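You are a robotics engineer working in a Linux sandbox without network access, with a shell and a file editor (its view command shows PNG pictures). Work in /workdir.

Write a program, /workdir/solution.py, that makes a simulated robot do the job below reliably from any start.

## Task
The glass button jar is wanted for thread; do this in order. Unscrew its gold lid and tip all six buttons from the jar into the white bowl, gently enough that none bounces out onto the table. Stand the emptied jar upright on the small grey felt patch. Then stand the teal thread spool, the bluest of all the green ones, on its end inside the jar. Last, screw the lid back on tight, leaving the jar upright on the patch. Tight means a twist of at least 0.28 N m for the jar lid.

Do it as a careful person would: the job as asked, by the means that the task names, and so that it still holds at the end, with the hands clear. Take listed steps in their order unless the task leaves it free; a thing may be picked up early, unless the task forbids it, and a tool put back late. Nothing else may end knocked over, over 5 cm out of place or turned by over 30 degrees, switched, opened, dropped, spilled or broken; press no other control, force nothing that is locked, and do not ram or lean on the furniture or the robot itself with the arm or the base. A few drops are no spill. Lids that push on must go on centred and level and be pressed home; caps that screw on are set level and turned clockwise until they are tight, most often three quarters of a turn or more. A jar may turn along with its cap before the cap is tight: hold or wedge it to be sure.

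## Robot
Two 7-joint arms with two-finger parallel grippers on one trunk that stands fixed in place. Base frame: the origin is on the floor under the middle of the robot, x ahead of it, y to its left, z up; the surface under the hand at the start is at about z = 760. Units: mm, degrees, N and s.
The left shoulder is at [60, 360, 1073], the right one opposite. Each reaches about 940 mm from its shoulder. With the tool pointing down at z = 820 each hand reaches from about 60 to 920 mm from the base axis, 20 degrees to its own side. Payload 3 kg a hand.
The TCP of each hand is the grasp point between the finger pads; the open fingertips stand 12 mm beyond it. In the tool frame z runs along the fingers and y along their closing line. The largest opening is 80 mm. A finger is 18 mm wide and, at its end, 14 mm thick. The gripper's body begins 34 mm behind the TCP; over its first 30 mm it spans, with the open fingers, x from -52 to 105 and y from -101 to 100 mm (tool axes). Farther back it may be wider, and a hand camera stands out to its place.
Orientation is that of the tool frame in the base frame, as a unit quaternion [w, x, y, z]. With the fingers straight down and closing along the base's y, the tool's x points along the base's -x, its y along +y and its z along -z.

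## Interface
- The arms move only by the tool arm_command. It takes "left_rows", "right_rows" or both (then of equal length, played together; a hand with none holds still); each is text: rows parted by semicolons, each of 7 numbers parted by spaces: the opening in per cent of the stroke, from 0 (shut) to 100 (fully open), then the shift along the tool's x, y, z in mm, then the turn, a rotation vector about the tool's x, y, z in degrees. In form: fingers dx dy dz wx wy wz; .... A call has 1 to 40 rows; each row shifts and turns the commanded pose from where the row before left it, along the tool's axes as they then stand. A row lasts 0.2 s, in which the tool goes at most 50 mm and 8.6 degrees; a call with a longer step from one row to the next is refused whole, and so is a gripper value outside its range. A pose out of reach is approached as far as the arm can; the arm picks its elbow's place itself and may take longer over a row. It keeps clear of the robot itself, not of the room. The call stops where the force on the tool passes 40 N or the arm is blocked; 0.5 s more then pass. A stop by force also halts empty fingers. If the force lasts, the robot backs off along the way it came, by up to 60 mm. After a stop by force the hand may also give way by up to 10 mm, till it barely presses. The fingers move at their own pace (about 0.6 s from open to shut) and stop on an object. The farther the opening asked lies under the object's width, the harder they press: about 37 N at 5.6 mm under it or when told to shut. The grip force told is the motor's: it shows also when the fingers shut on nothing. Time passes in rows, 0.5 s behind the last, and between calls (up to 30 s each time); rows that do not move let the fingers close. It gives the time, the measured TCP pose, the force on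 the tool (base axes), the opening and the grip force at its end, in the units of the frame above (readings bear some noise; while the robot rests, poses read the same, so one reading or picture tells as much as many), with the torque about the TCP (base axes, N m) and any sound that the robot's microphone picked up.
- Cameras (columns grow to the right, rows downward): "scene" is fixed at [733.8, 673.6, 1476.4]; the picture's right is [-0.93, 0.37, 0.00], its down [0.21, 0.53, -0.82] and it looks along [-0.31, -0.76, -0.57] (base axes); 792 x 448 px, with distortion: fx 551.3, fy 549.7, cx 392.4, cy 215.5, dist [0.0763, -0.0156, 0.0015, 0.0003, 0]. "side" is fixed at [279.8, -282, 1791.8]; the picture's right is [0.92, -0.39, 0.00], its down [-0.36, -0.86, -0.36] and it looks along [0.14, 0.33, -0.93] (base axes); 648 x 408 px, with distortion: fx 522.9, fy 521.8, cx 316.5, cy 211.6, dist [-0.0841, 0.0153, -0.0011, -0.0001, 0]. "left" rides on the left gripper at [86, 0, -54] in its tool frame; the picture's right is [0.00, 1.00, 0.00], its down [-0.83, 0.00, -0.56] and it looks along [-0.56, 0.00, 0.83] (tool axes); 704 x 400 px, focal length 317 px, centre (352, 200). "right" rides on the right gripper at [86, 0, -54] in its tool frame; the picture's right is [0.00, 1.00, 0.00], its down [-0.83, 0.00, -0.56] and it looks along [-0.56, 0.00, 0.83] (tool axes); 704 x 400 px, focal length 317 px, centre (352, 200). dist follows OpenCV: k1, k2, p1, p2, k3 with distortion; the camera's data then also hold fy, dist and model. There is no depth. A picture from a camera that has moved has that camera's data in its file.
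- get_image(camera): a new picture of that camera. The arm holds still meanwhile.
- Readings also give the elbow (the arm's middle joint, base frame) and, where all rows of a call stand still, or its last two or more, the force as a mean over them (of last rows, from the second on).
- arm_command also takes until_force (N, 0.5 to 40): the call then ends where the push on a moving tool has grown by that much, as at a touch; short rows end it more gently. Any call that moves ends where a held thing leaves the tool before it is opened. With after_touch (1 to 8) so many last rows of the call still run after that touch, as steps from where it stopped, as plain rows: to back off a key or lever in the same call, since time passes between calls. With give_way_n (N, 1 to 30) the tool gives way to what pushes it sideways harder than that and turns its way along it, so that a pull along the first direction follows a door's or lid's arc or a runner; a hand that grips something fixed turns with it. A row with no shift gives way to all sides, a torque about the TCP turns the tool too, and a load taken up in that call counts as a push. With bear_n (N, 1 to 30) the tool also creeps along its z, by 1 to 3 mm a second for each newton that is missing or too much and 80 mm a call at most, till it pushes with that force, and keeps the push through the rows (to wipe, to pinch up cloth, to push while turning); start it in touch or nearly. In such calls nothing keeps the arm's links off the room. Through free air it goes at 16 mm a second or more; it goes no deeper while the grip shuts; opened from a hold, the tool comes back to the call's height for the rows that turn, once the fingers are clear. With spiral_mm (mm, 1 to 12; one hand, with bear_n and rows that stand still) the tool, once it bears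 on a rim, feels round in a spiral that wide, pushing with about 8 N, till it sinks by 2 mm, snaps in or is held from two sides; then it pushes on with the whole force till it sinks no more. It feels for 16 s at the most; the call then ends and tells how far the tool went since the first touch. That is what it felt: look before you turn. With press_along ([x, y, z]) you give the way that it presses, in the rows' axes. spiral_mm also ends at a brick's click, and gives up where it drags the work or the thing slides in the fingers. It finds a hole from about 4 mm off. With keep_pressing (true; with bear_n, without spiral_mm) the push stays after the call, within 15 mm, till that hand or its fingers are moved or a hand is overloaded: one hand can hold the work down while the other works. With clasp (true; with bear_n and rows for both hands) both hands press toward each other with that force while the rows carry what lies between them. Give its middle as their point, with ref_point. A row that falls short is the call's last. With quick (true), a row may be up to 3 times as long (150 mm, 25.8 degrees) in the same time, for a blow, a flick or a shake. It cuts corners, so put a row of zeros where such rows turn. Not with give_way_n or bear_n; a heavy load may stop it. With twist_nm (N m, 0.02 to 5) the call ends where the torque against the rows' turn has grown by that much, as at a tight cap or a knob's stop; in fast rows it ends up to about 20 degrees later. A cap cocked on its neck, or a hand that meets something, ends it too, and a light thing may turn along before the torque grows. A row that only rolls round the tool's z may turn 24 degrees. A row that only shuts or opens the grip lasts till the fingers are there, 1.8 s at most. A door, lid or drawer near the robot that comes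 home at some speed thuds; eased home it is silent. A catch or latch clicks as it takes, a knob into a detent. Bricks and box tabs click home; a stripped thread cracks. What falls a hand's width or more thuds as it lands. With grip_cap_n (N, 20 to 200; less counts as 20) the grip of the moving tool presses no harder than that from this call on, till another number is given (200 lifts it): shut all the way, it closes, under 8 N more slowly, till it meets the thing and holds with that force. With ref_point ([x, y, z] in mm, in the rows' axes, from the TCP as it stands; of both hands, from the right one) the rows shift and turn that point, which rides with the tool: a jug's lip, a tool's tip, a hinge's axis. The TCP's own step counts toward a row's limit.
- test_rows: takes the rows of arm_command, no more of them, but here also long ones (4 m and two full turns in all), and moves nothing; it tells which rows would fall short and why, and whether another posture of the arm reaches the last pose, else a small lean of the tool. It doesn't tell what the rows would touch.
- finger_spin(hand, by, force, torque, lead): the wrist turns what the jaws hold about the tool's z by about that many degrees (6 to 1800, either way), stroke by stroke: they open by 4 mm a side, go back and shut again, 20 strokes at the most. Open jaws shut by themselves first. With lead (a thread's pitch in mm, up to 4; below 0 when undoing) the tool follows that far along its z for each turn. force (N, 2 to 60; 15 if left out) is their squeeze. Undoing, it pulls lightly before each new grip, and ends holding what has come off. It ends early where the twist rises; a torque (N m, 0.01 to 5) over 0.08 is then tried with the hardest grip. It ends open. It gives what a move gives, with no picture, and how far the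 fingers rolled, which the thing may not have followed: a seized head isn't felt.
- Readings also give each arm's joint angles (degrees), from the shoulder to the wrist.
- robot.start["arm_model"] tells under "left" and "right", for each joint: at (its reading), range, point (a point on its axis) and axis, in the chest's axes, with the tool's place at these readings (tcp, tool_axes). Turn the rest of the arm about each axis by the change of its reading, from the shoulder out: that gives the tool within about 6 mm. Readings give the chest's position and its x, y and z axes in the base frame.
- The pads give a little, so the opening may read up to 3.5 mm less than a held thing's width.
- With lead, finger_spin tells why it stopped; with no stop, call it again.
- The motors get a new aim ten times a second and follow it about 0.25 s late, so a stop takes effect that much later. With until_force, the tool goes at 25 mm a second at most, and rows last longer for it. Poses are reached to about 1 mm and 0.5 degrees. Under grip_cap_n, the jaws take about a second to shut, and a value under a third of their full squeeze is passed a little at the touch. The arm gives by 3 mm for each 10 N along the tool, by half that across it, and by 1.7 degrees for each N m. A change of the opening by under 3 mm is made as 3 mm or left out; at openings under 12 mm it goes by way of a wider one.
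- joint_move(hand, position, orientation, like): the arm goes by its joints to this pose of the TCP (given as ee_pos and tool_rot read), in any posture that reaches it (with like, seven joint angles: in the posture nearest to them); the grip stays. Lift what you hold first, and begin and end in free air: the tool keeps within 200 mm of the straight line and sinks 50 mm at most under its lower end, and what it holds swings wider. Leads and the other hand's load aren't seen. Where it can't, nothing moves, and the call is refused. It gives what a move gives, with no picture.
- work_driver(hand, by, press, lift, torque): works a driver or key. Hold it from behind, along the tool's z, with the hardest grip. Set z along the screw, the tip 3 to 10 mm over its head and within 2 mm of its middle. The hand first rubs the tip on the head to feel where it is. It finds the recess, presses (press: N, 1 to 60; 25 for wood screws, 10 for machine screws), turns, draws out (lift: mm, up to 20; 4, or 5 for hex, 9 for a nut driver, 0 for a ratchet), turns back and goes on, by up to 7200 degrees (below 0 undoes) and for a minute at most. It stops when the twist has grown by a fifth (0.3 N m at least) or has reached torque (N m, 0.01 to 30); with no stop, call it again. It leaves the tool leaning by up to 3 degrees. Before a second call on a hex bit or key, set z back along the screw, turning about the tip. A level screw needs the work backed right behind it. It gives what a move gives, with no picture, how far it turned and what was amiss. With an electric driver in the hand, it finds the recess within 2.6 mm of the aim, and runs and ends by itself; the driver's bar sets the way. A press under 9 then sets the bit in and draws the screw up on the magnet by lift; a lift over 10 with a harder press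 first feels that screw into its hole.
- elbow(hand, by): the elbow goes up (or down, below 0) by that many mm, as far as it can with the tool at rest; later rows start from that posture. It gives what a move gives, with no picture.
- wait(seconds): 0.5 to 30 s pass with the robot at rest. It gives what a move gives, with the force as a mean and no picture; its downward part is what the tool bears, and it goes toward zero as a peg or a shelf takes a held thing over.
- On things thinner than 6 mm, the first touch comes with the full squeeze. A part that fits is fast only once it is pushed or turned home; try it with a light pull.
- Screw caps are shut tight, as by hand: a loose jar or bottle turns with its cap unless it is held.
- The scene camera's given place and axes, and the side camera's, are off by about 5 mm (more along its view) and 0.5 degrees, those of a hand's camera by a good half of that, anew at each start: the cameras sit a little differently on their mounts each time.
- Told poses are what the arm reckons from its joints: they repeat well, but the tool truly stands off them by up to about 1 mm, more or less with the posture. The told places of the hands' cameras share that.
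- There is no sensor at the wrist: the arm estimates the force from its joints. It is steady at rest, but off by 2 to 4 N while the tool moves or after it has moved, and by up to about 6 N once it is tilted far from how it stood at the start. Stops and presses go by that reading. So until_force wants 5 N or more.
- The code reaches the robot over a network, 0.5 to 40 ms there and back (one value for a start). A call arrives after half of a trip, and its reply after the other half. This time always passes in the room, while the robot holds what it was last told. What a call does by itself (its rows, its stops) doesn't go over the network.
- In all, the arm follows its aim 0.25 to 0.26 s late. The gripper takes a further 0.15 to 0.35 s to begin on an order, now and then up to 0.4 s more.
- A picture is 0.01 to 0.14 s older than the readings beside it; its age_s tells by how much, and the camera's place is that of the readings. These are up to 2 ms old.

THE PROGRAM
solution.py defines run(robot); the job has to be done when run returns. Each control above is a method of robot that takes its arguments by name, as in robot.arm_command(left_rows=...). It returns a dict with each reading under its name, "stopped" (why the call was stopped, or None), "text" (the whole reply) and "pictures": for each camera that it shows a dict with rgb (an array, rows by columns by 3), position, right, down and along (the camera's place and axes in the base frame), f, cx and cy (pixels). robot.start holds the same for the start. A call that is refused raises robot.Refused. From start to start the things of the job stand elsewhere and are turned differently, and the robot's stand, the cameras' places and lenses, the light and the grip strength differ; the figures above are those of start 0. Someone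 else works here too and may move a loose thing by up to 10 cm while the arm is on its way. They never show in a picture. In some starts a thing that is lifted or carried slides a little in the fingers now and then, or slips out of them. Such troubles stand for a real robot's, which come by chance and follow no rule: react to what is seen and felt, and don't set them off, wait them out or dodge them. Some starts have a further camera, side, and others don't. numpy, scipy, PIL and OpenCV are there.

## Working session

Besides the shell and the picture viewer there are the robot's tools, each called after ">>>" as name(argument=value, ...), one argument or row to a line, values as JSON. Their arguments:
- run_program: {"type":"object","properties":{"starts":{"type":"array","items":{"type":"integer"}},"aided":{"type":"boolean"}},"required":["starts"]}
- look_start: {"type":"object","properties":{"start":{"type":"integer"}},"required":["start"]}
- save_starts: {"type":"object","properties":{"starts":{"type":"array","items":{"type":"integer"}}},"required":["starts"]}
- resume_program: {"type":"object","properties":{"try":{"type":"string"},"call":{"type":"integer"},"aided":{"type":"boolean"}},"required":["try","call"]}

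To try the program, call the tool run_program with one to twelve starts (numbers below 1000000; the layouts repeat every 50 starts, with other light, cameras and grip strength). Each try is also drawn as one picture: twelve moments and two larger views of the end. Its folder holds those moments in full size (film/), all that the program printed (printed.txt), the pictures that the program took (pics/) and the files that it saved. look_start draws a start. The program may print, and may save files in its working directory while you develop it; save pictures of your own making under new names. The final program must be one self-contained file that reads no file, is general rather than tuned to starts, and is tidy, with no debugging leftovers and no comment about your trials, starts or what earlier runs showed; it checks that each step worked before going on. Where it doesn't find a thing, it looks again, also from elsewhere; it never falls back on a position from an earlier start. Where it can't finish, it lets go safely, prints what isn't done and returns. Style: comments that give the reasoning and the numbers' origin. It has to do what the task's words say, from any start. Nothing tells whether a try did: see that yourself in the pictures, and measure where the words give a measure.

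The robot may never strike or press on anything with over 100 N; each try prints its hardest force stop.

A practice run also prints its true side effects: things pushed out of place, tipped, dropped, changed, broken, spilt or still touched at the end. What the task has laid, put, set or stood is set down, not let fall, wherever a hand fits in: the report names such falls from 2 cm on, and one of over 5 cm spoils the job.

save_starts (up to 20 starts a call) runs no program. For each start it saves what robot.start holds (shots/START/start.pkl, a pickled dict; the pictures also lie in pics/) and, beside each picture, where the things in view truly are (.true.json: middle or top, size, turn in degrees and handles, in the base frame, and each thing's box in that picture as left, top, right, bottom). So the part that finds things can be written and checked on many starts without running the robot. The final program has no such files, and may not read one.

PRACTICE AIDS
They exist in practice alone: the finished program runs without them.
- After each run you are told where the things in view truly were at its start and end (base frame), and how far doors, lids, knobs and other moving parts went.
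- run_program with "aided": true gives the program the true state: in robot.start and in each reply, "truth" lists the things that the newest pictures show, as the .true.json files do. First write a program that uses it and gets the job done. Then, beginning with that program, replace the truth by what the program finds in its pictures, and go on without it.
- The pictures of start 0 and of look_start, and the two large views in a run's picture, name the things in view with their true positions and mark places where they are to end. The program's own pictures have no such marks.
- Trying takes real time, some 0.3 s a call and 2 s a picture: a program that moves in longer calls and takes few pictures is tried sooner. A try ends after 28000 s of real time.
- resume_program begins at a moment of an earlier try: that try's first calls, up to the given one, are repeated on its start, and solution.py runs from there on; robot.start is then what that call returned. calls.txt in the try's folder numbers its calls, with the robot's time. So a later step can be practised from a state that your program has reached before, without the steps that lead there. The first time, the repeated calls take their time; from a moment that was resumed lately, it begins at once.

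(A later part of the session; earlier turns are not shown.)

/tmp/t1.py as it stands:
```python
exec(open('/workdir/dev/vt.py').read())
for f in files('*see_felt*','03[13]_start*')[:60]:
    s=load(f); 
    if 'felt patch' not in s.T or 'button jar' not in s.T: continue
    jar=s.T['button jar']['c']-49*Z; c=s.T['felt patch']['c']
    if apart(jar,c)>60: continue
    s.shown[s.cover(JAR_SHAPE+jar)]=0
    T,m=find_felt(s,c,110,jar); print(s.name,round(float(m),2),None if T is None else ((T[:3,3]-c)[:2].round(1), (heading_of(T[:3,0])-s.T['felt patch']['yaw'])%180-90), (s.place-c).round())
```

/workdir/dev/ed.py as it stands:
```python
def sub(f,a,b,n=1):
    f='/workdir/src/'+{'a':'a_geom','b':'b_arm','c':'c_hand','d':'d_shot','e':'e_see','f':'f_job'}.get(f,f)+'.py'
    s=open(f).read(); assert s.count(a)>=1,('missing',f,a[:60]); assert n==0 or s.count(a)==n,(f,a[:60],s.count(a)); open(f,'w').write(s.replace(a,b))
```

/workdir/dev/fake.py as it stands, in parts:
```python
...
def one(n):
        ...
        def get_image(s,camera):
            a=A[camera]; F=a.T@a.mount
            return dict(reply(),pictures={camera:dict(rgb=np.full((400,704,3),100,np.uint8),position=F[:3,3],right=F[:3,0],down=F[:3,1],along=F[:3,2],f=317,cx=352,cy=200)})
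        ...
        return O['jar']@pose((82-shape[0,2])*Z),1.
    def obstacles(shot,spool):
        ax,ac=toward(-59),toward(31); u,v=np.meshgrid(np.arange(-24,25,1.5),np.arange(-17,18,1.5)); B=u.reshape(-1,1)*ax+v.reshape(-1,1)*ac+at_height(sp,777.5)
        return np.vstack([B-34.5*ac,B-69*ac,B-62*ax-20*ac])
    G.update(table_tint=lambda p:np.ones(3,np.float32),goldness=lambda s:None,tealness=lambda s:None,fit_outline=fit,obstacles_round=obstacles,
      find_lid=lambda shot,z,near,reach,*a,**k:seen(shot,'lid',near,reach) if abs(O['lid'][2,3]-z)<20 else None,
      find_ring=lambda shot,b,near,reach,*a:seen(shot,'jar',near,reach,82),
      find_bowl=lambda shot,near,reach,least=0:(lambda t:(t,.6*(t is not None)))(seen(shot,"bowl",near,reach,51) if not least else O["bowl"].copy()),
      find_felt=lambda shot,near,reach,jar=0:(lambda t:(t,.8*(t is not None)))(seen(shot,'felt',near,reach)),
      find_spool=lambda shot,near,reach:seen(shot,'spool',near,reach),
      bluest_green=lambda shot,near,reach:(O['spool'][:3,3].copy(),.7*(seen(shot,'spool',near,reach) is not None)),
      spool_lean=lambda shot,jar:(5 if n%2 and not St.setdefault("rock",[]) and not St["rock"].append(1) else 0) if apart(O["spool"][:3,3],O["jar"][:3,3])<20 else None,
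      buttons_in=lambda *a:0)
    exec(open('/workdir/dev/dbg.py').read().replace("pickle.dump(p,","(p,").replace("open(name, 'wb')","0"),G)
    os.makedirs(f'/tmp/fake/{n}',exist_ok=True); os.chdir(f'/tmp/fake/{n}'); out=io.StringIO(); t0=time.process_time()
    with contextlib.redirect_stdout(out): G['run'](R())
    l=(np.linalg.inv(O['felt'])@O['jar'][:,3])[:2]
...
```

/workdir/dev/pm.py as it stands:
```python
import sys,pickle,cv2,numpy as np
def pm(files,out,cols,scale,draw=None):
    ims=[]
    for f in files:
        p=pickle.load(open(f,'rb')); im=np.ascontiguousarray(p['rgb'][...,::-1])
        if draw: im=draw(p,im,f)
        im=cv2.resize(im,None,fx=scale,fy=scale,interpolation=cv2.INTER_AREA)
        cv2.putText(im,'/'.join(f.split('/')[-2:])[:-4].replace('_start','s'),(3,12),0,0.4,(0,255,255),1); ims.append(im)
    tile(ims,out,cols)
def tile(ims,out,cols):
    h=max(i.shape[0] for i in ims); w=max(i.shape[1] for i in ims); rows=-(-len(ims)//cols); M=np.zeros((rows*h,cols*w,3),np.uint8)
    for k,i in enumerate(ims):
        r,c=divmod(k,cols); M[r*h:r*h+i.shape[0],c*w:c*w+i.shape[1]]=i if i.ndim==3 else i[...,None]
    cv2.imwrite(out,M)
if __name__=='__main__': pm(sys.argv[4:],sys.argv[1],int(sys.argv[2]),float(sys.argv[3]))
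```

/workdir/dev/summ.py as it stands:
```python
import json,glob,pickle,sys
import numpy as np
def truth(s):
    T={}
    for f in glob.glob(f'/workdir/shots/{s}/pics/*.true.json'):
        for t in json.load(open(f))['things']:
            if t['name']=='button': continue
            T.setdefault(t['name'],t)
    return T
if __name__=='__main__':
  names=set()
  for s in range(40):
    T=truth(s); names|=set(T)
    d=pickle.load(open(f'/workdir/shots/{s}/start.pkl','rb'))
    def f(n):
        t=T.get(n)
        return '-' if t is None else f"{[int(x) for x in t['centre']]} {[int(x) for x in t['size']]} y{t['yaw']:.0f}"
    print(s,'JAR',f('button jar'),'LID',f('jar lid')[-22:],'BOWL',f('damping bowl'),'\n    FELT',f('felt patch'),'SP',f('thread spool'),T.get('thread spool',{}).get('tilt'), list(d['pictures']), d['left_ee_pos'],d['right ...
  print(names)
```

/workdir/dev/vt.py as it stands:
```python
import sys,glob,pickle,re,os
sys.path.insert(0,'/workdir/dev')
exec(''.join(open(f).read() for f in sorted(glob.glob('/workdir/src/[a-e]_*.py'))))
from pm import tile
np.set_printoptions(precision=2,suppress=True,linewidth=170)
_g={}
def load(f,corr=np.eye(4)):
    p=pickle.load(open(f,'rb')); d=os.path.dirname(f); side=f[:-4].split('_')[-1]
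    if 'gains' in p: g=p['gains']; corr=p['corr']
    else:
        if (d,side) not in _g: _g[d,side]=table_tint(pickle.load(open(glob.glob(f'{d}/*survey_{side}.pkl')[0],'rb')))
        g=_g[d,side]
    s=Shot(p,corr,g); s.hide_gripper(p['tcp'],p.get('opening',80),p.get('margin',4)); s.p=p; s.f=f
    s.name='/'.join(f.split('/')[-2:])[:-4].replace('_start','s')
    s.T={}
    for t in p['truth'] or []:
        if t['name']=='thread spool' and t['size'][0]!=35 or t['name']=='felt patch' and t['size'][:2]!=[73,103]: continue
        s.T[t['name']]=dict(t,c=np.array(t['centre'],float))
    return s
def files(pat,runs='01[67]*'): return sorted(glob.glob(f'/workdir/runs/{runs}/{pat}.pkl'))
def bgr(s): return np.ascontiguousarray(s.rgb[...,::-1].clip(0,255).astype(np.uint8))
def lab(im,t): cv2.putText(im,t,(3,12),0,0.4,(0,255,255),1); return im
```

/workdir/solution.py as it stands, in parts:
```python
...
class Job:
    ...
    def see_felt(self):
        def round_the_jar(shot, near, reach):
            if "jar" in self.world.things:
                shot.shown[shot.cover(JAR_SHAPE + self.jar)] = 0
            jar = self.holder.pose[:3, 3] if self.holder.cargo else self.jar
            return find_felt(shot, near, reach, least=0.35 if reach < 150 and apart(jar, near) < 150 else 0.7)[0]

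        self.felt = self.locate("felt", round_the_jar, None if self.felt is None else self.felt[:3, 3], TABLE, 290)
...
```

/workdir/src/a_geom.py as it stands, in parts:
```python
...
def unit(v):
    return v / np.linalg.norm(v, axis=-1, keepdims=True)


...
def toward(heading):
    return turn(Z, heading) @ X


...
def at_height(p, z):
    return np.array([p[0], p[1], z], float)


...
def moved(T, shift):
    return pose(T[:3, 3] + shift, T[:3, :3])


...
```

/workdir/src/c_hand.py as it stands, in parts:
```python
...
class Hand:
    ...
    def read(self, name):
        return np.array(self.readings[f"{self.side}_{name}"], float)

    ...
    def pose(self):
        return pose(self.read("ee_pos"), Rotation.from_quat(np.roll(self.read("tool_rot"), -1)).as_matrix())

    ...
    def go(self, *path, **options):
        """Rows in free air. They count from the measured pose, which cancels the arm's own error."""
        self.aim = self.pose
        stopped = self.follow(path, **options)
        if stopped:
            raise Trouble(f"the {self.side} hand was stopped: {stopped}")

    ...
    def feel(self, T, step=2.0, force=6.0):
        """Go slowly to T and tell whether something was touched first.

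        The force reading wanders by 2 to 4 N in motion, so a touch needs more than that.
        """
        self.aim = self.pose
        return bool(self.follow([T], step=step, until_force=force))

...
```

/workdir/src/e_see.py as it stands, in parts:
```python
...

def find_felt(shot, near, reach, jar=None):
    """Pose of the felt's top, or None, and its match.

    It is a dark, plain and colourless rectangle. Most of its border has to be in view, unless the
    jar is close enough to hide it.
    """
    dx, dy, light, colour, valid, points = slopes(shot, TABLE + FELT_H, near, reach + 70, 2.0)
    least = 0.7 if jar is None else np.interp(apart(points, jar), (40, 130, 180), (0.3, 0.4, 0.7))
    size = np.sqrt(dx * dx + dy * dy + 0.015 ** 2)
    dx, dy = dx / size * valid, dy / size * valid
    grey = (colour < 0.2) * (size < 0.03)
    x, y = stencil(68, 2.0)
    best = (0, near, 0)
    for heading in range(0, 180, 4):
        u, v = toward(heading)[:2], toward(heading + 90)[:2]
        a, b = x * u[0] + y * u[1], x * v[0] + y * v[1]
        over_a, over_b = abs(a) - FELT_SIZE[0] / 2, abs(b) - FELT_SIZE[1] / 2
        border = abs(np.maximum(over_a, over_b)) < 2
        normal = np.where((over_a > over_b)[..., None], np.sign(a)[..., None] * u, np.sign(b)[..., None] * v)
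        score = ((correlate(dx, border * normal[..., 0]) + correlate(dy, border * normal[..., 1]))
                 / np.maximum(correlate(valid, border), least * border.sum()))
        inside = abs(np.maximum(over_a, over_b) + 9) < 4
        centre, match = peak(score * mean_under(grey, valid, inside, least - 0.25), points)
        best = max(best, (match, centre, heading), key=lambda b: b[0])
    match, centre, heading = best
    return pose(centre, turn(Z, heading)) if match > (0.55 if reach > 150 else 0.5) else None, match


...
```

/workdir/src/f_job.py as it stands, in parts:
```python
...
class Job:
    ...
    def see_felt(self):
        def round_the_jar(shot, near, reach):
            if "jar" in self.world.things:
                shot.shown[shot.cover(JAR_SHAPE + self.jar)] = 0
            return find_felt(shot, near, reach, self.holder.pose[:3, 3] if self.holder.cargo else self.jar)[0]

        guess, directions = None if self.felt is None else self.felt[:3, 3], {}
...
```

```bash
cd /workdir; python3 - <<'P'
exec(open('dev/ed.py').read())
sub('e','def find_felt(shot, near, reach, jar=None):','def find_felt(shot, near, reach, jar=None, was=None):')
sub('e','''    jar is close enough to hide it.
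    """''','''    jar is close enough to hide it. One corner alone fits two ways; its last pose, was, then decides.
    """''')
sub('e','''        best = max(best, (match, centre, heading), key=lambda b: b[0])
''','''        match *= 0.88 if was is not None and abs(toward(heading) @ was[:3, 0]) < 0.7 else 1
        best = max(best, (match, centre, heading), key=lambda b: b[0])
''')
sub('f','''            return find_felt(shot, near, reach, self.holder.pose[:3, 3] if self.holder.cargo else self.jar)[0]
''','''            jar = self.holder.pose[:3, 3] if self.holder.cargo else self.jar
            return find_felt(shot, near, reach, jar, self.felt)[0]
''')
P
sed -i 's/find_felt=lambda shot,near,reach,jar=0:/find_felt=lambda shot,near,reach,*a:/' dev/fake.py
sed -i "s/T,m=find_felt(s,c,110,jar)/T,m=find_felt(s,c,110,jar,pose(c,turn(Z,s.T['felt patch']['yaw']+90)))/" /tmp/t1.py; python3 /tmp/t1.py | grep -v None | awk '{print $1,$2,$3,$4,$5,$6}' | sed 's/(array(//; s/np.float64//' | head -50 | cut -c1-70 | paste - -; ls runs/033_start31/state*; ./mk d runs/033_start31/state_234_close_jar.st close_jar
```

```text
031s0/137_see_felt_left 0.69 [0., 2.]), (3.0)) [	031s0/143_see_felt_left 0.68 [0., 4.]), (-1.0)) [
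031s0/299_see_felt_left 0.76 [0., 0.]), (-1.0)) [147.	031s0/301_see_felt_left 0.74 [0., 2.]), (-1.0)) [171.
031s0/303_see_felt_left 0.68 [0., 0.]), (-1.0)) [	031s0/305_see_felt_left 0.71 [0., 0.]), (3.0)) [
031s0/313_see_felt_left 0.73 [0., 2.]), (3.0)) [121.	031s0/319_see_felt_left 0.73 [-2., 0.]), (-1.0)) [
031s0/321_see_felt_left 0.61 [-80., 128.]), (63.0)) [248.	031s0/339_see_felt_left 0.71 [0., 2.]), (-1.0)) [
031s0/341_see_felt_left 0.64 [0., 2.]), (-1.0)) [	031s0/343_see_felt_left 0.77 [0., 2.]), (-1.0)) [
031s0/347_see_felt_left 0.74 [0., 2.]), (-1.0)) [	031s0/353_see_felt_left 0.7 [0., 2.]), (-1.0)) [202.
031s0/367_see_felt_left 0.69 [-2., 2.]), (-1.0)) [	031s0/369_see_felt_left 0.66 [0., 2.]), (-1.0)) [
031s0/371_see_felt_left 0.76 [0., 2.]), (-1.0)) [	031s0/375_see_felt_left 0.73 [0., 2.]), (-1.0)) [
031s0/381_see_felt_left 0.69 [2., 2.]), (3.0)) [202.	031s0/395_see_felt_left 0.63 [0., 2.]), (-1.0)) [
031s0/397_see_felt_left 0.65 [0., 2.]), (-1.0)) [	031s0/399_see_felt_left 0.76 [-2., 2.]), (3.0)) [
031s0/403_see_felt_left 0.69 [0., 2.]), (-1.0)) [	031s0/409_see_felt_left 0.72 [0., 4.]), (-1.0)) [201.
031s0/425_see_felt_left 0.68 [0., 2.]), (-1.0)) [	031s0/427_see_felt_left 0.65 [-2., 2.]), (-1.0)) [
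031s0/429_see_felt_left 0.77 [-2., 2.]), (3.0)) [	031s0/433_see_felt_left 0.75 [0., 2.]), (-1.0)) [
runs/033_start31/state_0_survey.st
runs/033_start31/state_115_pour.st
runs/033_start31/state_133_check_empty.st
runs/033_start31/state_156_spool_to_jar.st
runs/033_start31/state_234_close_jar.st
runs/033_start31/state_316_jar_to_felt.st
runs/033_start31/state_63_open_jar.st
2173 solution.py
```

>>> resume_program(
  try="033_start31",
  call=234,
  aided=true,
)

```text
start 31: the program ran to its end; ended at 450 s after 87 calls; force stops 0; side effects: none; picture: runs/034_start31/film.png
truly, at the start (base frame, mm): button jar middle [304.0, 53.0, 809.0], turned 111.0 degrees; damping bowl middle [361.0, -239.0, 786.0], turned -34.0 degrees; button middle [290.0, 55.0, 769.0], turned -129.0 degrees; button middle [313.0, 64.0, 769.0], turned -49.0 degrees; felt patch middle [424.0, 489.0, 761.0], turned -153.0 degrees; thread spool middle [758.0, 189.0, 778.0], turned 31.0 degrees; snap press lever middle [762.0, -160.0, 1070.0], turned to -0.0 degrees (shut 0.0, open 32.0); press ram middle [822.0, -160.0, 922.0], slid to -0.0 (shut 0.0, open 39.0); sticky tape roll middle [692.0, -233.0, 805.0], turned -8.0 degrees; tape dispenser middle [670.0, -230.0, 787.0], turned -8.0 degrees; moss green thread spool middle [568.0, 328.0, 775.0], turned 34.0 degrees; tailors chalk middle [552.0, -219.0, 763.0], turned -70.0 degrees; jar lid middle [304.0, 53.0, 854.0], turned 111.0 degrees; snap fastener middle [691.0, -93.0, 766.0], turned -90.0 degrees; forest green thread spool middle [596.0, 345.0, 775.0], turned 33.0 degrees; snap fastener middle [720.0, -99.0, 766.0], turned -90.0 degrees
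truly, at the end (base frame, mm): button jar middle [433.0, 473.0, 812.0], turned -136.0 degrees; damping bowl middle [361.0, -239.0, 786.0], turned -34.0 degrees; button middle [386.0, -232.0, 773.0], turned -54.0 degrees; button middle [361.0, -257.0, 769.0], turned -76.0 degrees; button middle [347.0, -226.0, 769.0], turned 174.0 degrees; button middle [342.0, -239.0, 772.0], turned 173.0 degrees; button middle [368.0, -220.0, 772.0], turned 175.0 degrees; button middle [363.0, -235.0, 773.0], turned -105.0 degrees; felt patch middle [416.0, 492.0, 761.0], turned -150.0 degrees; thread spool middle [430.0, 472.0, 795.0], turned -145.0 degrees; jar lid middle [433.0, 473.0, 857.0], turned 14.0 degrees; stitch length dial middle [644.0, 701.0, 978.0], turned to -20.0 degrees (shut -60.0, open 60.0)
truly, parts that move: snap press lever turns from 0 (shut) to 32 (open) degrees: -0 at the start, -0 to -0 on the way, -0 at the end; press ram slides from 0 (shut) to 39 (open) mm: -0 at the start, -0 to -0 on the way, -0 at the end; lint roller drum turns from 0 (shut) to 360 (open) degrees: 0 at the start, 0 to 0 on the way, 0 at the end; handwheel turns from 0 (shut) to 360 (open) degrees: -0 at the start, -0 to -0 on the way, -0 at the end; stitch length dial turns from -60 (shut) to 60 (open) degrees: -20 at the start, -20 to -20 on the way, -20 at the end; stitch pattern dial turns from -60 (shut) to 60 (open) degrees: -60 at the start, -60 to -60 on the way, -60 at the end; power switch slides from 0 (shut) to 22 (open) mm: 0 at the start, 0 to 0 on the way, 0 at the end; bobbin winder shaft turns from 0 (shut) to 360 (open) degrees: 0 at the start, 0 to 0 on the way, 0 at the end
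The lid is tightened to about 0.53 N m.
Done.
```

```bash
cd /workdir; awk '$1>=268 && $1<=312' runs/034_start31/poses.txt | sed 's/ q\[[^]]*\] R/ R/' | cut -c1-215; cat > /tmp/t2.py <<'P'
exec(open('/workdir/dev/vt.py').read())
for f in files('[23]*',sys.argv[1]):
    s=load(f); print(s.name[7:],*[f"{k[:4]} {s.T[k]['c'][:2].astype(int)} {s.T[k]['yaw']:.0f}" for k in ('button jar','felt patch') if k in s.T])
P
python3 /tmp/t2.py 034_start31 | tail -12
```

```text
269 arm_c L [432.9,499.2,945.0] o52.5 F[0.4,1.8,-0.7] M[-0.12,0.05,-0.09] R [433.8,466.8,814.6] o79.9 F[2.0,0.6,-2.5] M[0.35,0.22,-0.08] q[78,95,-49,30,163,38,62]
270 arm_c L [433.1,499.2,944.9] o52.5 F[0.6,0.9,-1.7] M[-0.11,0.02,0.01] R [433.4,467.8,815.8] o79.9 F[2.8,-0.2,-1.7] M[0.18,0.19,0.05] q[77,96,-50,28,163,37,63]
271 arm_c L [433.1,499.2,944.9] o52.5 F[0.5,1.0,-1.8] M[-0.12,0.01,0.02] R [433.6,467.7,816.0] o61.4 F[2.4,-0.4,-1.6] M[0.21,0.19,-0.1] q[76,96,-50,27,163,38,63]
272 joint L [433.1,499.2,945.0] o52.5 F[0.7,1.4,-0.6] M[-0.02,-0.02,-0.01] R [433.6,467.7,816.0] o61.4 F[2.2,-0.8,-1.4] M[0.21,0.21,-0.05] q[76,96,-50,27,162,38,63]
275 arm_c L [433.9,473.8,907.8] o52.5 F[1.0,0.8,-0.1] M[-0.13,0.0,0.0] R [433.4,467.7,816.0] o61.4 F[1.8,-0.7,-0.7] M[0.16,0.16,-0.06] q[76,96,-50,27,163,38,63]
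276 arm_c L [433.7,473.3,887.6] o52.5 F[0.5,2.8,-1.6] M[-0.28,0.02,-0.09] R [433.6,467.7,816.0] o61.4 F[2.7,-0.4,-1.3] M[0.17,0.16,-0.07] q[76,96,-50,27,163,38,63]
278 arm_c L [432.5,474.1,884.0] o52.5 F[0.2,1.8,-1.8] M[-0.29,0.0,-0.05] R [433.6,467.7,816.0] o61.4 F[2.5,-1.0,-1.1] M[0.18,0.16,-0.07] q[76,96,-50,27,163,38,63]
280 arm_c L [432.1,473.8,868.1] o52.5 F[-1.5,0.7,-0.7] M[-0.05,-0.13,-0.04] R [433.8,467.6,816.0] o61.4 F[2.2,-0.5,-1.9] M[0.16,0.24,0.02] q[76,96,-50,27,163,38,63]
281 arm_c L [432.1,473.8,868.2] o69.6 F[-1.1,0.7,-0.6] M[-0.09,-0.11,-0.06] R [433.8,467.6,816.0] o61.4 F[1.7,-0.8,-1.9] M[0.19,0.2,0.03] q[76,96,-50,27,163,38,63]
282 arm_c L [434.0,473.1,868.3] o69.6 F[-0.6,1.2,-1.6] M[-0.14,-0.22,0.05] R [433.8,467.6,816.0] o61.4 F[1.5,-0.9,-1.8] M[0.19,0.21,0.03] q[76,96,-50,27,163,38,63]
283 arm_c L [433.7,472.5,868.0] o52.5 F[-3.6,-1.9,0.3] M[-0.19,-0.2,0.03] R [434.5,467.3,816.2] o61.4 F[4.9,3.1,-1.6] M[0.0,0.23,0.01] q[76,96,-50,27,162,37,63]
284 arm_c L [433.8,471.9,867.4] o52.5 F[-2.5,-1.6,-1.2] M[-0.32,0.1,0.06] R [434.9,467.3,816.3] o61.4 F[5.2,4.4,-1.6] M[0.03,0.3,-0.05] q[76,96,-50,27,162,37,63]
285 arm_c L [433.5,472.0,867.4] o69.6 F[-0.1,1.7,-2.2] M[-0.21,0.0,0.04] R [433.7,467.8,816.2] o61.4 F[2.4,0.2,-1.7] M[0.14,0.19,0.06] q[76,96,-50,27,163,38,63]
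286 arm_c L [434.2,473.9,868.1] o69.6 F[0.7,1.8,-1.5] M[-0.27,-0.16,-0.07] R [433.9,467.7,816.2] o61.4 F[2.7,0.9,-1.7] M[0.19,0.11,0.04] q[76,96,-50,27,163,38,63]
287 arm_c L [433.4,472.6,866.8] o69.6 F[0.2,1.7,-1.4] M[-0.16,-0.12,0.03] R [433.9,467.7,816.2] o61.4 F[2.3,0.8,-1.7] M[0.19,0.14,0.06] q[76,96,-50,27,163,38,63]
288 arm_c L [432.8,472.5,867.0] o52.9 F[-0.8,-1.4,-0.9] M[-0.21,-0.17,-0.05] R [433.6,467.9,816.2] o61.4 F[3.1,3.3,-1.8] M[0.16,0.23,-0.08] q[76,96,-50,27,163,37,63]
289 arm_c L [433.6,472.1,866.7] o52.9 F[-2.4,-0.9,0.0] M[-0.38,-0.13,0.02] R [434.5,467.7,816.6] o61.4 F[5.2,2.9,-2.0] M[0.15,0.43,-0.11] q[76,96,-50,27,163,37,63]
290 arm_c L [434.7,472.5,867.7] o69.9 F[-0.6,0.9,-0.9] M[-0.24,-0.21,-0.16] R [433.6,467.6,816.0] o61.4 F[2.0,1.0,-2.0] M[0.11,0.2,-0.08] q[76,96,-50,27,163,38,63]
291 arm_c L [432.1,472.9,866.0] o69.9 F[-1.1,1.4,-0.9] M[-0.23,-0.12,-0.1] R [433.6,467.6,816.1] o61.4 F[2.0,0.9,-2.0] M[0.13,0.1,-0.05] q[76,96,-50,27,163,38,63]
292 arm_c L [433.2,473.0,866.0] o69.9 F[-1.0,1.6,-0.8] M[-0.23,-0.16,-0.13] R [433.6,467.6,816.1] o61.4 F[2.2,0.7,-2.0] M[0.13,0.1,-0.05] q[76,96,-50,27,163,38,63]
293 arm_c L [433.3,472.2,866.1] o53.3 F[-1.7,1.6,-0.8] M[-0.16,-0.29,-0.15] R [433.6,467.6,816.1] o61.4 F[2.4,0.8,-2.0] M[0.13,0.09,-0.04] q[76,96,-50,27,163,38,63]
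294 arm_c L [433.9,471.9,865.6] o53.3 F[-4.2,2.5,-1.1] M[-0.43,0.0,-0.04] R [434.8,467.5,816.4] o61.4 F[4.4,1.2,-1.0] M[0.23,0.31,-0.29] q[76,96,-50,27,163,37,63]
295 arm_c L [435.0,471.8,866.7] o69.9 F[-1.6,2.6,-1.0] M[-0.23,-0.06,0.05] R [433.6,467.7,816.1] o61.4 F[1.5,0.6,-1.5] M[0.2,0.29,-0.08] q[76,96,-50,27,163,37,63]
296 arm_c L [431.5,473.1,865.4] o69.9 F[-1.7,-0.9,-1.1] M[0.06,-0.36,-0.02] R [433.8,467.6,816.1] o61.4 F[1.3,0.4,-2.0] M[0.2,0.25,-0.1] q[76,96,-50,27,163,37,63]
297 arm_c L [433.1,472.4,865.2] o69.9 F[-1.8,-0.2,-1.7] M[-0.08,-0.31,-0.02] R [433.8,467.6,816.1] o61.4 F[1.5,1.3,-2.0] M[0.22,0.24,-0.09] q[76,96,-50,27,163,37,63]
298 arm_c L [433.1,472.4,865.1] o53.3 F[-1.6,-0.2,-1.5] M[-0.1,-0.29,-0.05] R [433.8,467.6,816.1] o61.4 F[1.5,1.3,-1.9] M[0.21,0.24,-0.1] q[76,96,-50,27,163,37,63]
299 arm_c L [432.9,472.5,865.0] o53.3 F[0.5,0.2,-0.1] M[-0.07,-0.19,-0.32] R [433.6,467.8,816.1] o61.4 F[1.0,0.6,-1.6] M[0.13,0.1,0.16] q[76,96,-50,27,163,37,63]
300 arm_c L [433.0,472.6,864.9] o53.3 F[0.4,-2.1,-0.8] M[0.01,-0.01,0.44] R [433.7,468.0,816.1] o61.4 F[0.3,1.2,-1.6] M[0.13,0.17,-0.55] q[77,96,-50,27,164,36,62]
301 arm_c L [432.7,472.6,864.9] o53.3 F[0.9,-1.5,-1.0] M[0.02,-0.08,0.39] R [433.5,468.0,816.1] o61.4 F[0.1,1.3,-1.7] M[0.21,0.04,-0.61] q[77,96,-50,27,164,36,62]
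302 arm_c L [433.0,472.5,864.9] o53.3 F[-0.2,-1.3,-0.1] M[-0.03,-0.01,0.46] R [433.7,467.9,816.1] o61.4 F[1.0,1.7,-1.6] M[0.17,0.09,-0.62] q[77,96,-50,27,164,36,62]
303 arm_c L [433.1,472.6,864.9] o79.9 F[0.1,-0.2,-0.4] M[-0.05,-0.12,-0.14] R [433.4,467.9,816.1] o61.4 F[1.0,0.5,-1.7] M[0.14,0.21,-0.16] q[76,96,-50,27,163,37,63]
304 arm_c L [432.1,497.6,944.6] o79.9 F[0.4,0.5,-0.5] M[-0.08,-0.15,-0.11] R [433.7,467.9,816.1] o61.4 F[1.9,0.9,-1.5] M[0.12,0.09,-0.19] q[76,96,-50,27,163,37,63]
306 arm_c L [432.6,497.3,944.6] o79.9 F[0.4,0.4,-0.4] M[-0.08,-0.15,-0.11] R [433.7,467.8,816.1] o79.9 F[1.4,0.8,-1.4] M[0.09,0.14,-0.18] q[76,96,-50,27,163,37,62]
308 arm_c L [432.5,497.4,944.6] o79.9 F[0.6,0.2,-0.8] M[-0.14,-0.11,-0.14] R [433.4,392.0,875.5] o79.9 F[2.4,1.8,-1.6] M[0.14,0.13,0.02] q[79,60,-26,79,147,53,43]
309 joint L [409.9,490.9,1013.3] o79.9 F[-1.8,1.5,-0.7] M[-0.13,-0.19,0.23] R [433.2,392.2,875.7] o79.9 F[2.0,0.9,-1.7] M[0.17,0.27,0.05] q[79,60,-26,79,147,53,43]
310 joint L [363.3,494.2,1080.3] o79.9 F[0.1,2.8,-2.0] M[-0.46,-0.08,0.02] R [433.3,392.3,875.6] o79.9 F[2.7,0.8,-1.3] M[0.03,0.27,0.06] q[78,60,-26,79,147,53,43]
311 joint L [299.7,499.9,1150.3] o79.9 F[1.6,2.5,-2.1] M[-0.33,0.2,0.11] R [433.0,392.4,875.7] o79.9 F[2.3,2.0,-1.2] M[0.11,0.17,-0.01] q[78,60,-26,79,147,53,43]
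312 joint L [300.2,499.5,1150.2] o79.9 F[1.4,1.9,-1.3] M[-0.22,0.16,0.16] R [471.6,321.3,1099.2] o79.9 F[2.7,1.3,-1.1] M[0.15,0.13,-0.08] q[63,35,-18,86,107,66,32]
242_see_jar_left butt [433 474] -137 felt [417 490] -152
244_see_lid_left butt [433 474] -137 felt [417 490] -152
250_pick_lid_left butt [433 474] -137 felt [417 490] -152
264_hold_jar_right butt [433 474] -137 felt [417 490] -152
266_hold_jar_right butt [433 474] -137 felt [417 490] -152
268_hold_jar_right butt [433 474] -137 felt [417 490] -152
274_see_jar_in_hand_right butt [433 473] -135 felt [417 489] -151
277_seat_lid_right butt [433 473] -135 felt [417 489] -151
279_seat_lid_right butt [433 473] -135 felt [417 489] -151
305_close_jar_right butt [433 473] -136 felt [416 492] -150
318_see_felt_left butt [433 473] -136 felt [416 492] -150
320_see_jar_left butt [433 473] -136 felt [416 492] -150
```

```bash
cd /workdir; sed -i "s/files('\[23\]\*',sys.argv\[1\])/files(sys.argv[2],sys.argv[1])/" /tmp/t2.py; python3 /tmp/t2.py 033_start31 '1[345]*' | head -8;  python3 /tmp/t2.py 033_start31 '3*'; sed -n '140,151p;300,316p' runs/033_start31/calls.txt | tr '\n' ';'; ls runs/033_start31/film; python3 dev/pm.py /tmp/a.png 2 1 runs/033_start31/139*.pkl runs/033_start31/304*.pkl
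```

```text
133_see_jar_in_hand_right butt [ 253 -199] 37 felt [424 489] -153
135_see_felt_left butt [ 253 -199] 37 felt [424 489] -153
140_see_jar_in_hand_right butt [428 476] -143 felt [424 489] -153
152_see_felt_left butt [433 474] -137 felt [417 490] -152
154_see_jar_left butt [433 474] -137 felt [417 490] -152
156_check_empty_left butt [433 474] -137 felt [417 490] -152
158_see_felt_left butt [433 474] -137 felt [417 490] -152
305_close_jar_right butt [434 474] -138 felt [418 491] -152
318_see_felt_left butt [443 471] -132 felt [423 488] -148
320_see_jar_left butt [443 471] -132 felt [423 488] -148
140 222.1 s get_image;141 222.9 s arm_command;142 225.9 s arm_command;143 227.0 s arm_command;144 227.7 s arm_command;145 227.8 s test_rows;146 230.3 s arm_command;147 232.0 s joint_move;148 234.4 s joint_move;149 236.1 s joint_move;150 237.8 s joint_move;151 239.6 s joint_move;300 420.7 s arm_command;301 422.4 s arm_command;302 423.3 s arm_command;303 424.4 s arm_command;304 425.8 s arm_command;305 425.8 s get_image;306 427.0 s arm_command;307 427.0 s test_rows;308 429.5 s arm_command;309 431.2 s joint_move;310 433.6 s joint_move;311 435.2 s joint_move;312 437.1 s joint_move;313 439.4 s joint_move;314 441.6 s joint_move;315 443.2 s joint_move;316 444.7 s joint_move;00_0s.png
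01_30s.png
02_52s.png
03_70s.png
04_94s.png
05_124s.png
06_162s.png
07_207s.png
08_261s.png
09_306s.png
10_382s.png
11_451s.pngTraceback (most recent call last):
  File "/workdir/dev/pm.py", line 15, in <module>
    if __name__=='__main__': pm(sys.argv[4:],sys.argv[1],int(sys.argv[2]),float(sys.argv[3]))
                             ~~^^^^^^^^^^^^^^^^^^^^^^^^^^^^^^^^^^^^^^^^^^^^^^^^^^^^^^^^^^^^^^
  File "/workdir/dev/pm.py", line 5, in pm
    p=pickle.load(open(f,'rb')); im=np.ascontiguousarray(p['rgb'][...,::-1])
                  ~~~~^^^^^^^^
FileNotFoundError: [Errno 2] No such file or directory: 'runs/033_start31/139*.pkl'
```

View /tmp/a.png

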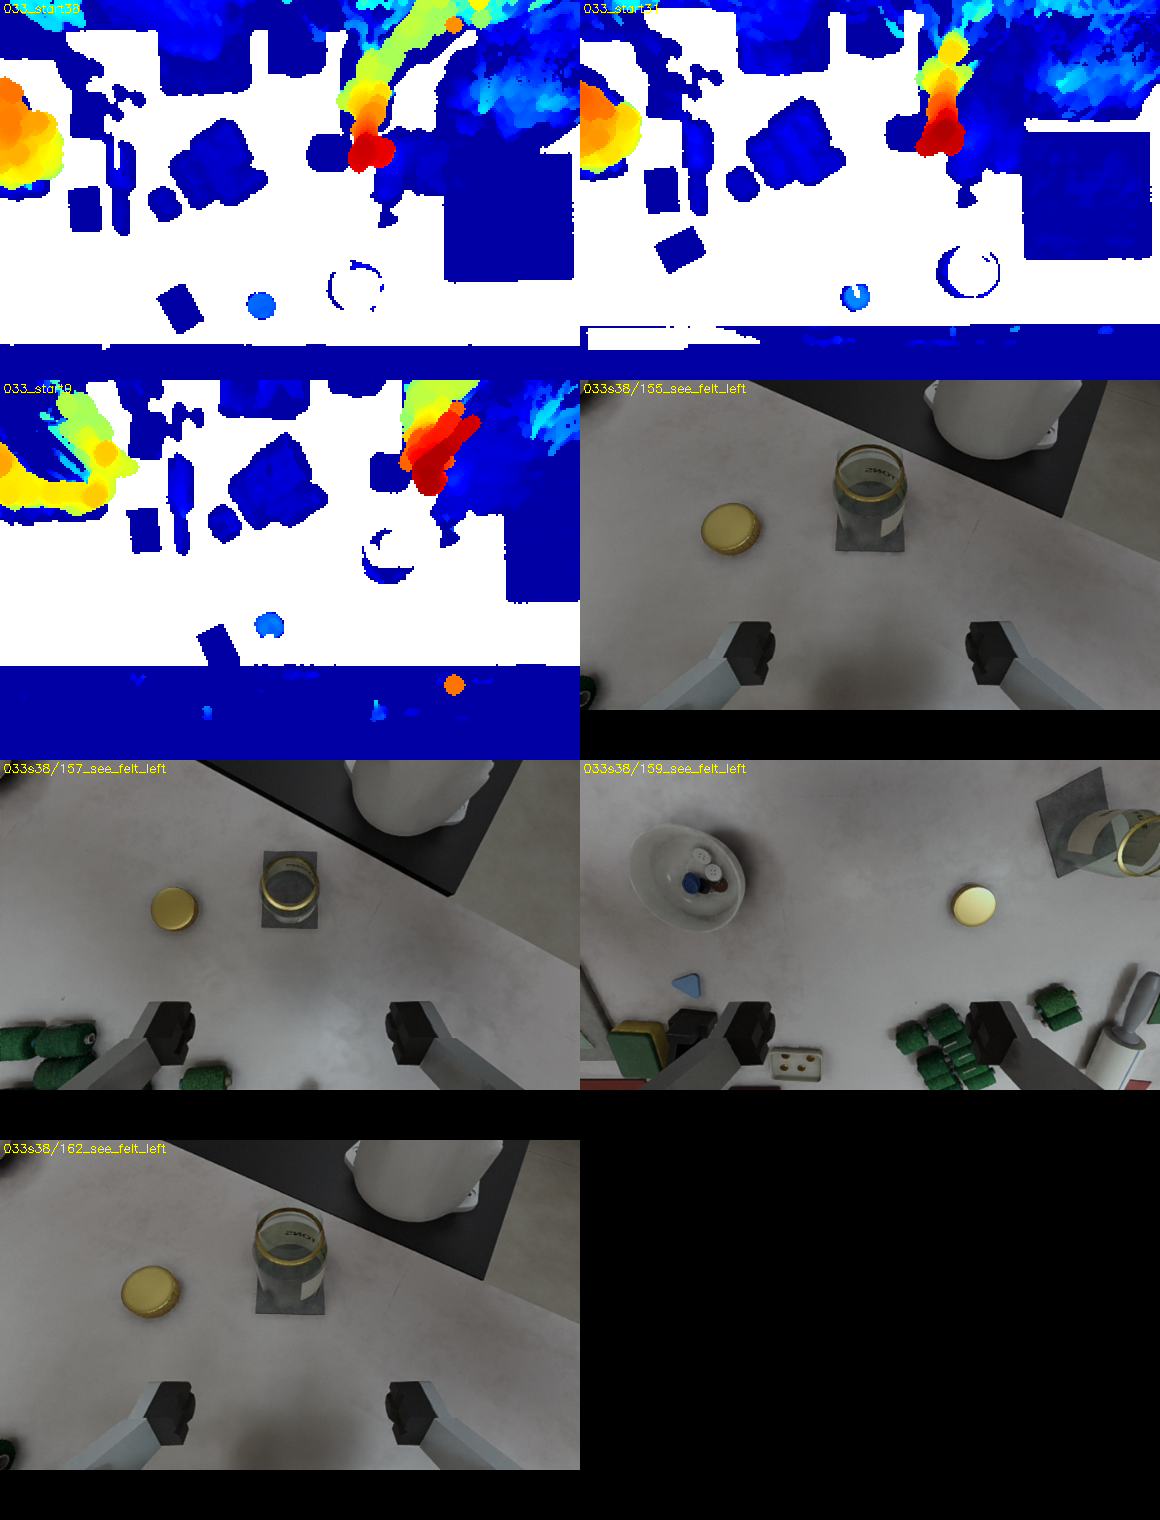

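```bash
cd /workdir; cat > /tmp/x1.py <<'P'
def EXTRA(job, robot):
    h = job.right; h.grip = 100
    def tr():
        robot.get_image(camera='right'); T = DBG['truth']; print([(T[k]['centre'], T[k]['yaw']) for k in ('button jar', 'felt patch')], h.pose[:3, 3], np.degrees(h.q).round())
    tr(); back = unit(at_height(-h.pose[:3, 2], 0)); T0 = h.pose
    for step in (5, 5, 15, 15):
        h.go(moved(T0, 75 * back + 3 * Z), step=step); tr()
        h.feel(T0, step=4); tr()
P
./mk d runs/033_start31/state_234_close_jar.st close_jar /tmp/x1.py
```

```text
2181 solution.py
```

>>> resume_program(
  try="033_start31",
  call=306,
  aided=true,
)

```text
start 31: the program ran to its end; ended at 457 s after 17 calls; force stops 0; side effects: none; picture: runs/035_start31/film.png
truly, at the start (base frame, mm): button jar middle [304.0, 53.0, 809.0], turned 111.0 degrees; damping bowl middle [361.0, -239.0, 786.0], turned -34.0 degrees; button middle [290.0, 55.0, 769.0], turned -129.0 degrees; button middle [313.0, 64.0, 769.0], turned -49.0 degrees; felt patch middle [424.0, 489.0, 761.0], turned -153.0 degrees; thread spool middle [758.0, 189.0, 778.0], turned 31.0 degrees; snap press lever middle [762.0, -160.0, 1070.0], turned to -0.0 degrees (shut 0.0, open 32.0); press ram middle [822.0, -160.0, 922.0], slid to -0.0 (shut 0.0, open 39.0); sticky tape roll middle [692.0, -233.0, 805.0], turned -8.0 degrees; tape dispenser middle [670.0, -230.0, 787.0], turned -8.0 degrees; moss green thread spool middle [568.0, 328.0, 775.0], turned 34.0 degrees; tailors chalk middle [552.0, -219.0, 763.0], turned -70.0 degrees; jar lid middle [304.0, 53.0, 854.0], turned 111.0 degrees; snap fastener middle [691.0, -93.0, 766.0], turned -90.0 degrees; forest green thread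 spool middle [596.0, 345.0, 775.0], turned 33.0 degrees; snap fastener middle [720.0, -99.0, 766.0], turned -90.0 degrees
truly, at the end (base frame, mm): button jar middle [441.0, 473.0, 812.0], turned -134.0 degrees; damping bowl middle [361.0, -239.0, 786.0], turned -34.0 degrees; button middle [386.0, -232.0, 773.0], turned -54.0 degrees; button middle [361.0, -257.0, 769.0], turned -76.0 degrees; button middle [347.0, -226.0, 769.0], turned 174.0 degrees; button middle [342.0, -239.0, 772.0], turned 173.0 degrees; button middle [368.0, -220.0, 772.0], turned 175.0 degrees; button middle [363.0, -235.0, 773.0], turned -105.0 degrees; felt patch middle [423.0, 489.0, 761.0], turned -148.0 degrees; thread spool middle [445.0, 470.0, 795.0], turned -142.0 degrees; jar lid middle [441.0, 473.0, 857.0], turned 22.0 degrees; felt patch middle [571.0, 535.0, 761.0], turned -85.0 degrees; lint roller middle [619.0, 446.0, 785.0], turned 1.0 degrees; moss green thread spool middle [568.0, 328.0, 775.0], turned 34.0 degrees; forest green thread spool middle [596.0, 345.0, 775.0], turned 33.0 degrees; lint roller drum middle [678.0, 447.0, 785.0], turned to 0.0 degrees (shut 0.0, open 360.0)
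truly, parts that move: snap press lever turns from 0 (shut) to 32 (open) degrees: -0 at the start, -0 to -0 on the way, -0 at the end; press ram slides from 0 (shut) to 39 (open) mm: -0 at the start, -0 to -0 on the way, -0 at the end; stitch length dial turns from -60 (shut) to 60 (open) degrees: -20 at the start, -20 to -20 on the way, -20 at the end; handwheel turns from 0 (shut) to 360 (open) degrees: -0 at the start, -0 to -0 on the way, -0 at the end; stitch pattern dial turns from -60 (shut) to 60 (open) degrees: -60 at the start, -60 to -60 on the way, -60 at the end; lint roller drum turns from 0 (shut) to 360 (open) degrees: 0 at the start, 0 to 0 on the way, 0 at the end
[([434.0, 474.0, 812.0], -138.0), ([418.0, 491.0, 761.0], -152.0)] [435.  467.1 816.1] [ 76.  95. -47.  26. 161.  36.  62.]
[([441.0, 473.0, 812.0], -134.0), ([423.0, 489.0, 761.0], -149.0)] [434.  391.7 819.1] [ 72.  65. -18.  74. 146.  52.  37.]
[([441.0, 473.0, 812.0], -134.0), ([423.0, 489.0, 761.0], -149.0)] [434.1 467.3 814.9] [ 76.  95. -44.  27. 159.  36.  61.]
[([441.0, 473.0, 812.0], -134.0), ([423.0, 489.0, 761.0], -149.0)] [435.7 393.1 820.3] [ 74.  66. -21.  73. 147.  53.  38.]
[([441.0, 473.0, 812.0], -134.0), ([423.0, 489.0, 761.0], -149.0)] [434.8 466.2 815.3] [ 72.  92. -28.  26. 146.  34.  57.]
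[([441.0, 473.0, 812.0], -134.0), ([423.0, 489.0, 761.0], -149.0)] [433.4 392.8 819.1] [ 73.  65. -19.  74. 147.  52.  37.]
[([441.0, 473.0, 812.0], -134.0), ([423.0, 489.0, 761.0], -149.0)] [434.7 466.6 816.3] [ 71.  92. -28.  26. 144.  34.  58.]
[([441.0, 473.0, 812.0], -134.0), ([423.0, 489.0, 761.0], -149.0)] [432.8 392.8 818.7] [ 72.  65. -18.  74. 146.  51.  36.]
[([441.0, 473.0, 812.0], -134.0), ([423.0, 489.0, 761.0], -148.0)] [434.7 466.5 815.7] [ 73.  95. -38.  24. 153.  34.  60.]
```

```bash
cd /workdir; cat > /tmp/x1.py <<'P'
def EXTRA(job, robot):
    h = job.right; h.grip = 100
    def tr():
        robot.get_image(camera='right'); T = DBG['truth']; print([(T[k]['centre'], T[k]['yaw']) for k in ('button jar', 'felt patch')], h.pose[:3, 3], np.degrees(h.q).round())
    tr(); back = unit(at_height(-h.pose[:3, 2], 0)); T0 = h.pose
    h.go(*[moved(T0, d * back) for d in 45 * np.linspace(0, 1, 25)[1:] ** 2], moved(T0, 75 * back + 3 * Z), step=15); tr()
P
./mk d runs/033_start31/state_234_close_jar.st close_jar /tmp/x1.py
```

```text
2179 solution.py
```

>>> resume_program(
  try="033_start31",
  call=306,
  aided=true,
)

```text
start 31: the program ran to its end; ended at 434 s after 3 calls; force stops 0; side effects: none; picture: runs/036_start31/film.png
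truly, at the start (base frame, mm): button jar middle [304.0, 53.0, 809.0], turned 111.0 degrees; damping bowl middle [361.0, -239.0, 786.0], turned -34.0 degrees; button middle [290.0, 55.0, 769.0], turned -129.0 degrees; button middle [313.0, 64.0, 769.0], turned -49.0 degrees; felt patch middle [424.0, 489.0, 761.0], turned -153.0 degrees; thread spool middle [758.0, 189.0, 778.0], turned 31.0 degrees; snap press lever middle [762.0, -160.0, 1070.0], turned to -0.0 degrees (shut 0.0, open 32.0); press ram middle [822.0, -160.0, 922.0], slid to -0.0 (shut 0.0, open 39.0); sticky tape roll middle [692.0, -233.0, 805.0], turned -8.0 degrees; tape dispenser middle [670.0, -230.0, 787.0], turned -8.0 degrees; moss green thread spool middle [568.0, 328.0, 775.0], turned 34.0 degrees; tailors chalk middle [552.0, -219.0, 763.0], turned -70.0 degrees; jar lid middle [304.0, 53.0, 854.0], turned 111.0 degrees; snap fastener middle [691.0, -93.0, 766.0], turned -90.0 degrees; forest green thread spool middle [596.0, 345.0, 775.0], turned 33.0 degrees; snap fastener middle [720.0, -99.0, 766.0], turned -90.0 degrees
truly, at the end (base frame, mm): button jar middle [434.0, 474.0, 812.0], turned -138.0 degrees; damping bowl middle [361.0, -239.0, 786.0], turned -34.0 degrees; button middle [386.0, -232.0, 773.0], turned -54.0 degrees; button middle [361.0, -257.0, 769.0], turned -76.0 degrees; button middle [347.0, -226.0, 769.0], turned 174.0 degrees; button middle [342.0, -239.0, 772.0], turned 173.0 degrees; button middle [368.0, -220.0, 772.0], turned 175.0 degrees; button middle [363.0, -235.0, 773.0], turned -105.0 degrees; felt patch middle [418.0, 491.0, 761.0], turned -152.0 degrees; thread spool middle [432.0, 474.0, 795.0], turned -147.0 degrees; jar lid middle [434.0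, 474.0, 857.0], turned 17.0 degrees; moss green thread spool middle [568.0, 328.0, 775.0], turned 34.0 degrees; lint roller middle [619.0, 446.0, 785.0], turned 1.0 degrees; forest green thread spool middle [596.0, 345.0, 775.0], turned 33.0 degrees; felt patch middle [571.0, 535.0, 761.0], turned -85.0 degrees; forest green thread spool middle [601.0, 244.0, 775.0], turned 33.0 degrees
truly, parts that move: snap press lever turns from 0 (shut) to 32 (open) degrees: -0 at the start, -0 to -0 on the way, -0 at the end; press ram slides from 0 (shut) to 39 (open) mm: -0 at the start, -0 to -0 on the way, -0 at the end; lint roller drum turns from 0 (shut) to 360 (open) degrees: 0 at the start, 0 to 0 on the way, 0 at the end
[([434.0, 474.0, 812.0], -138.0), ([418.0, 491.0, 761.0], -152.0)] [435.  467.1 816.1] [ 76.  95. -47.  26. 161.  36.  62.]
[([434.0, 474.0, 812.0], -138.0), ([418.0, 491.0, 761.0], -152.0)] [434.4 392.5 819.4] [ 70.  65. -16.  73. 144.  51.  36.]
```

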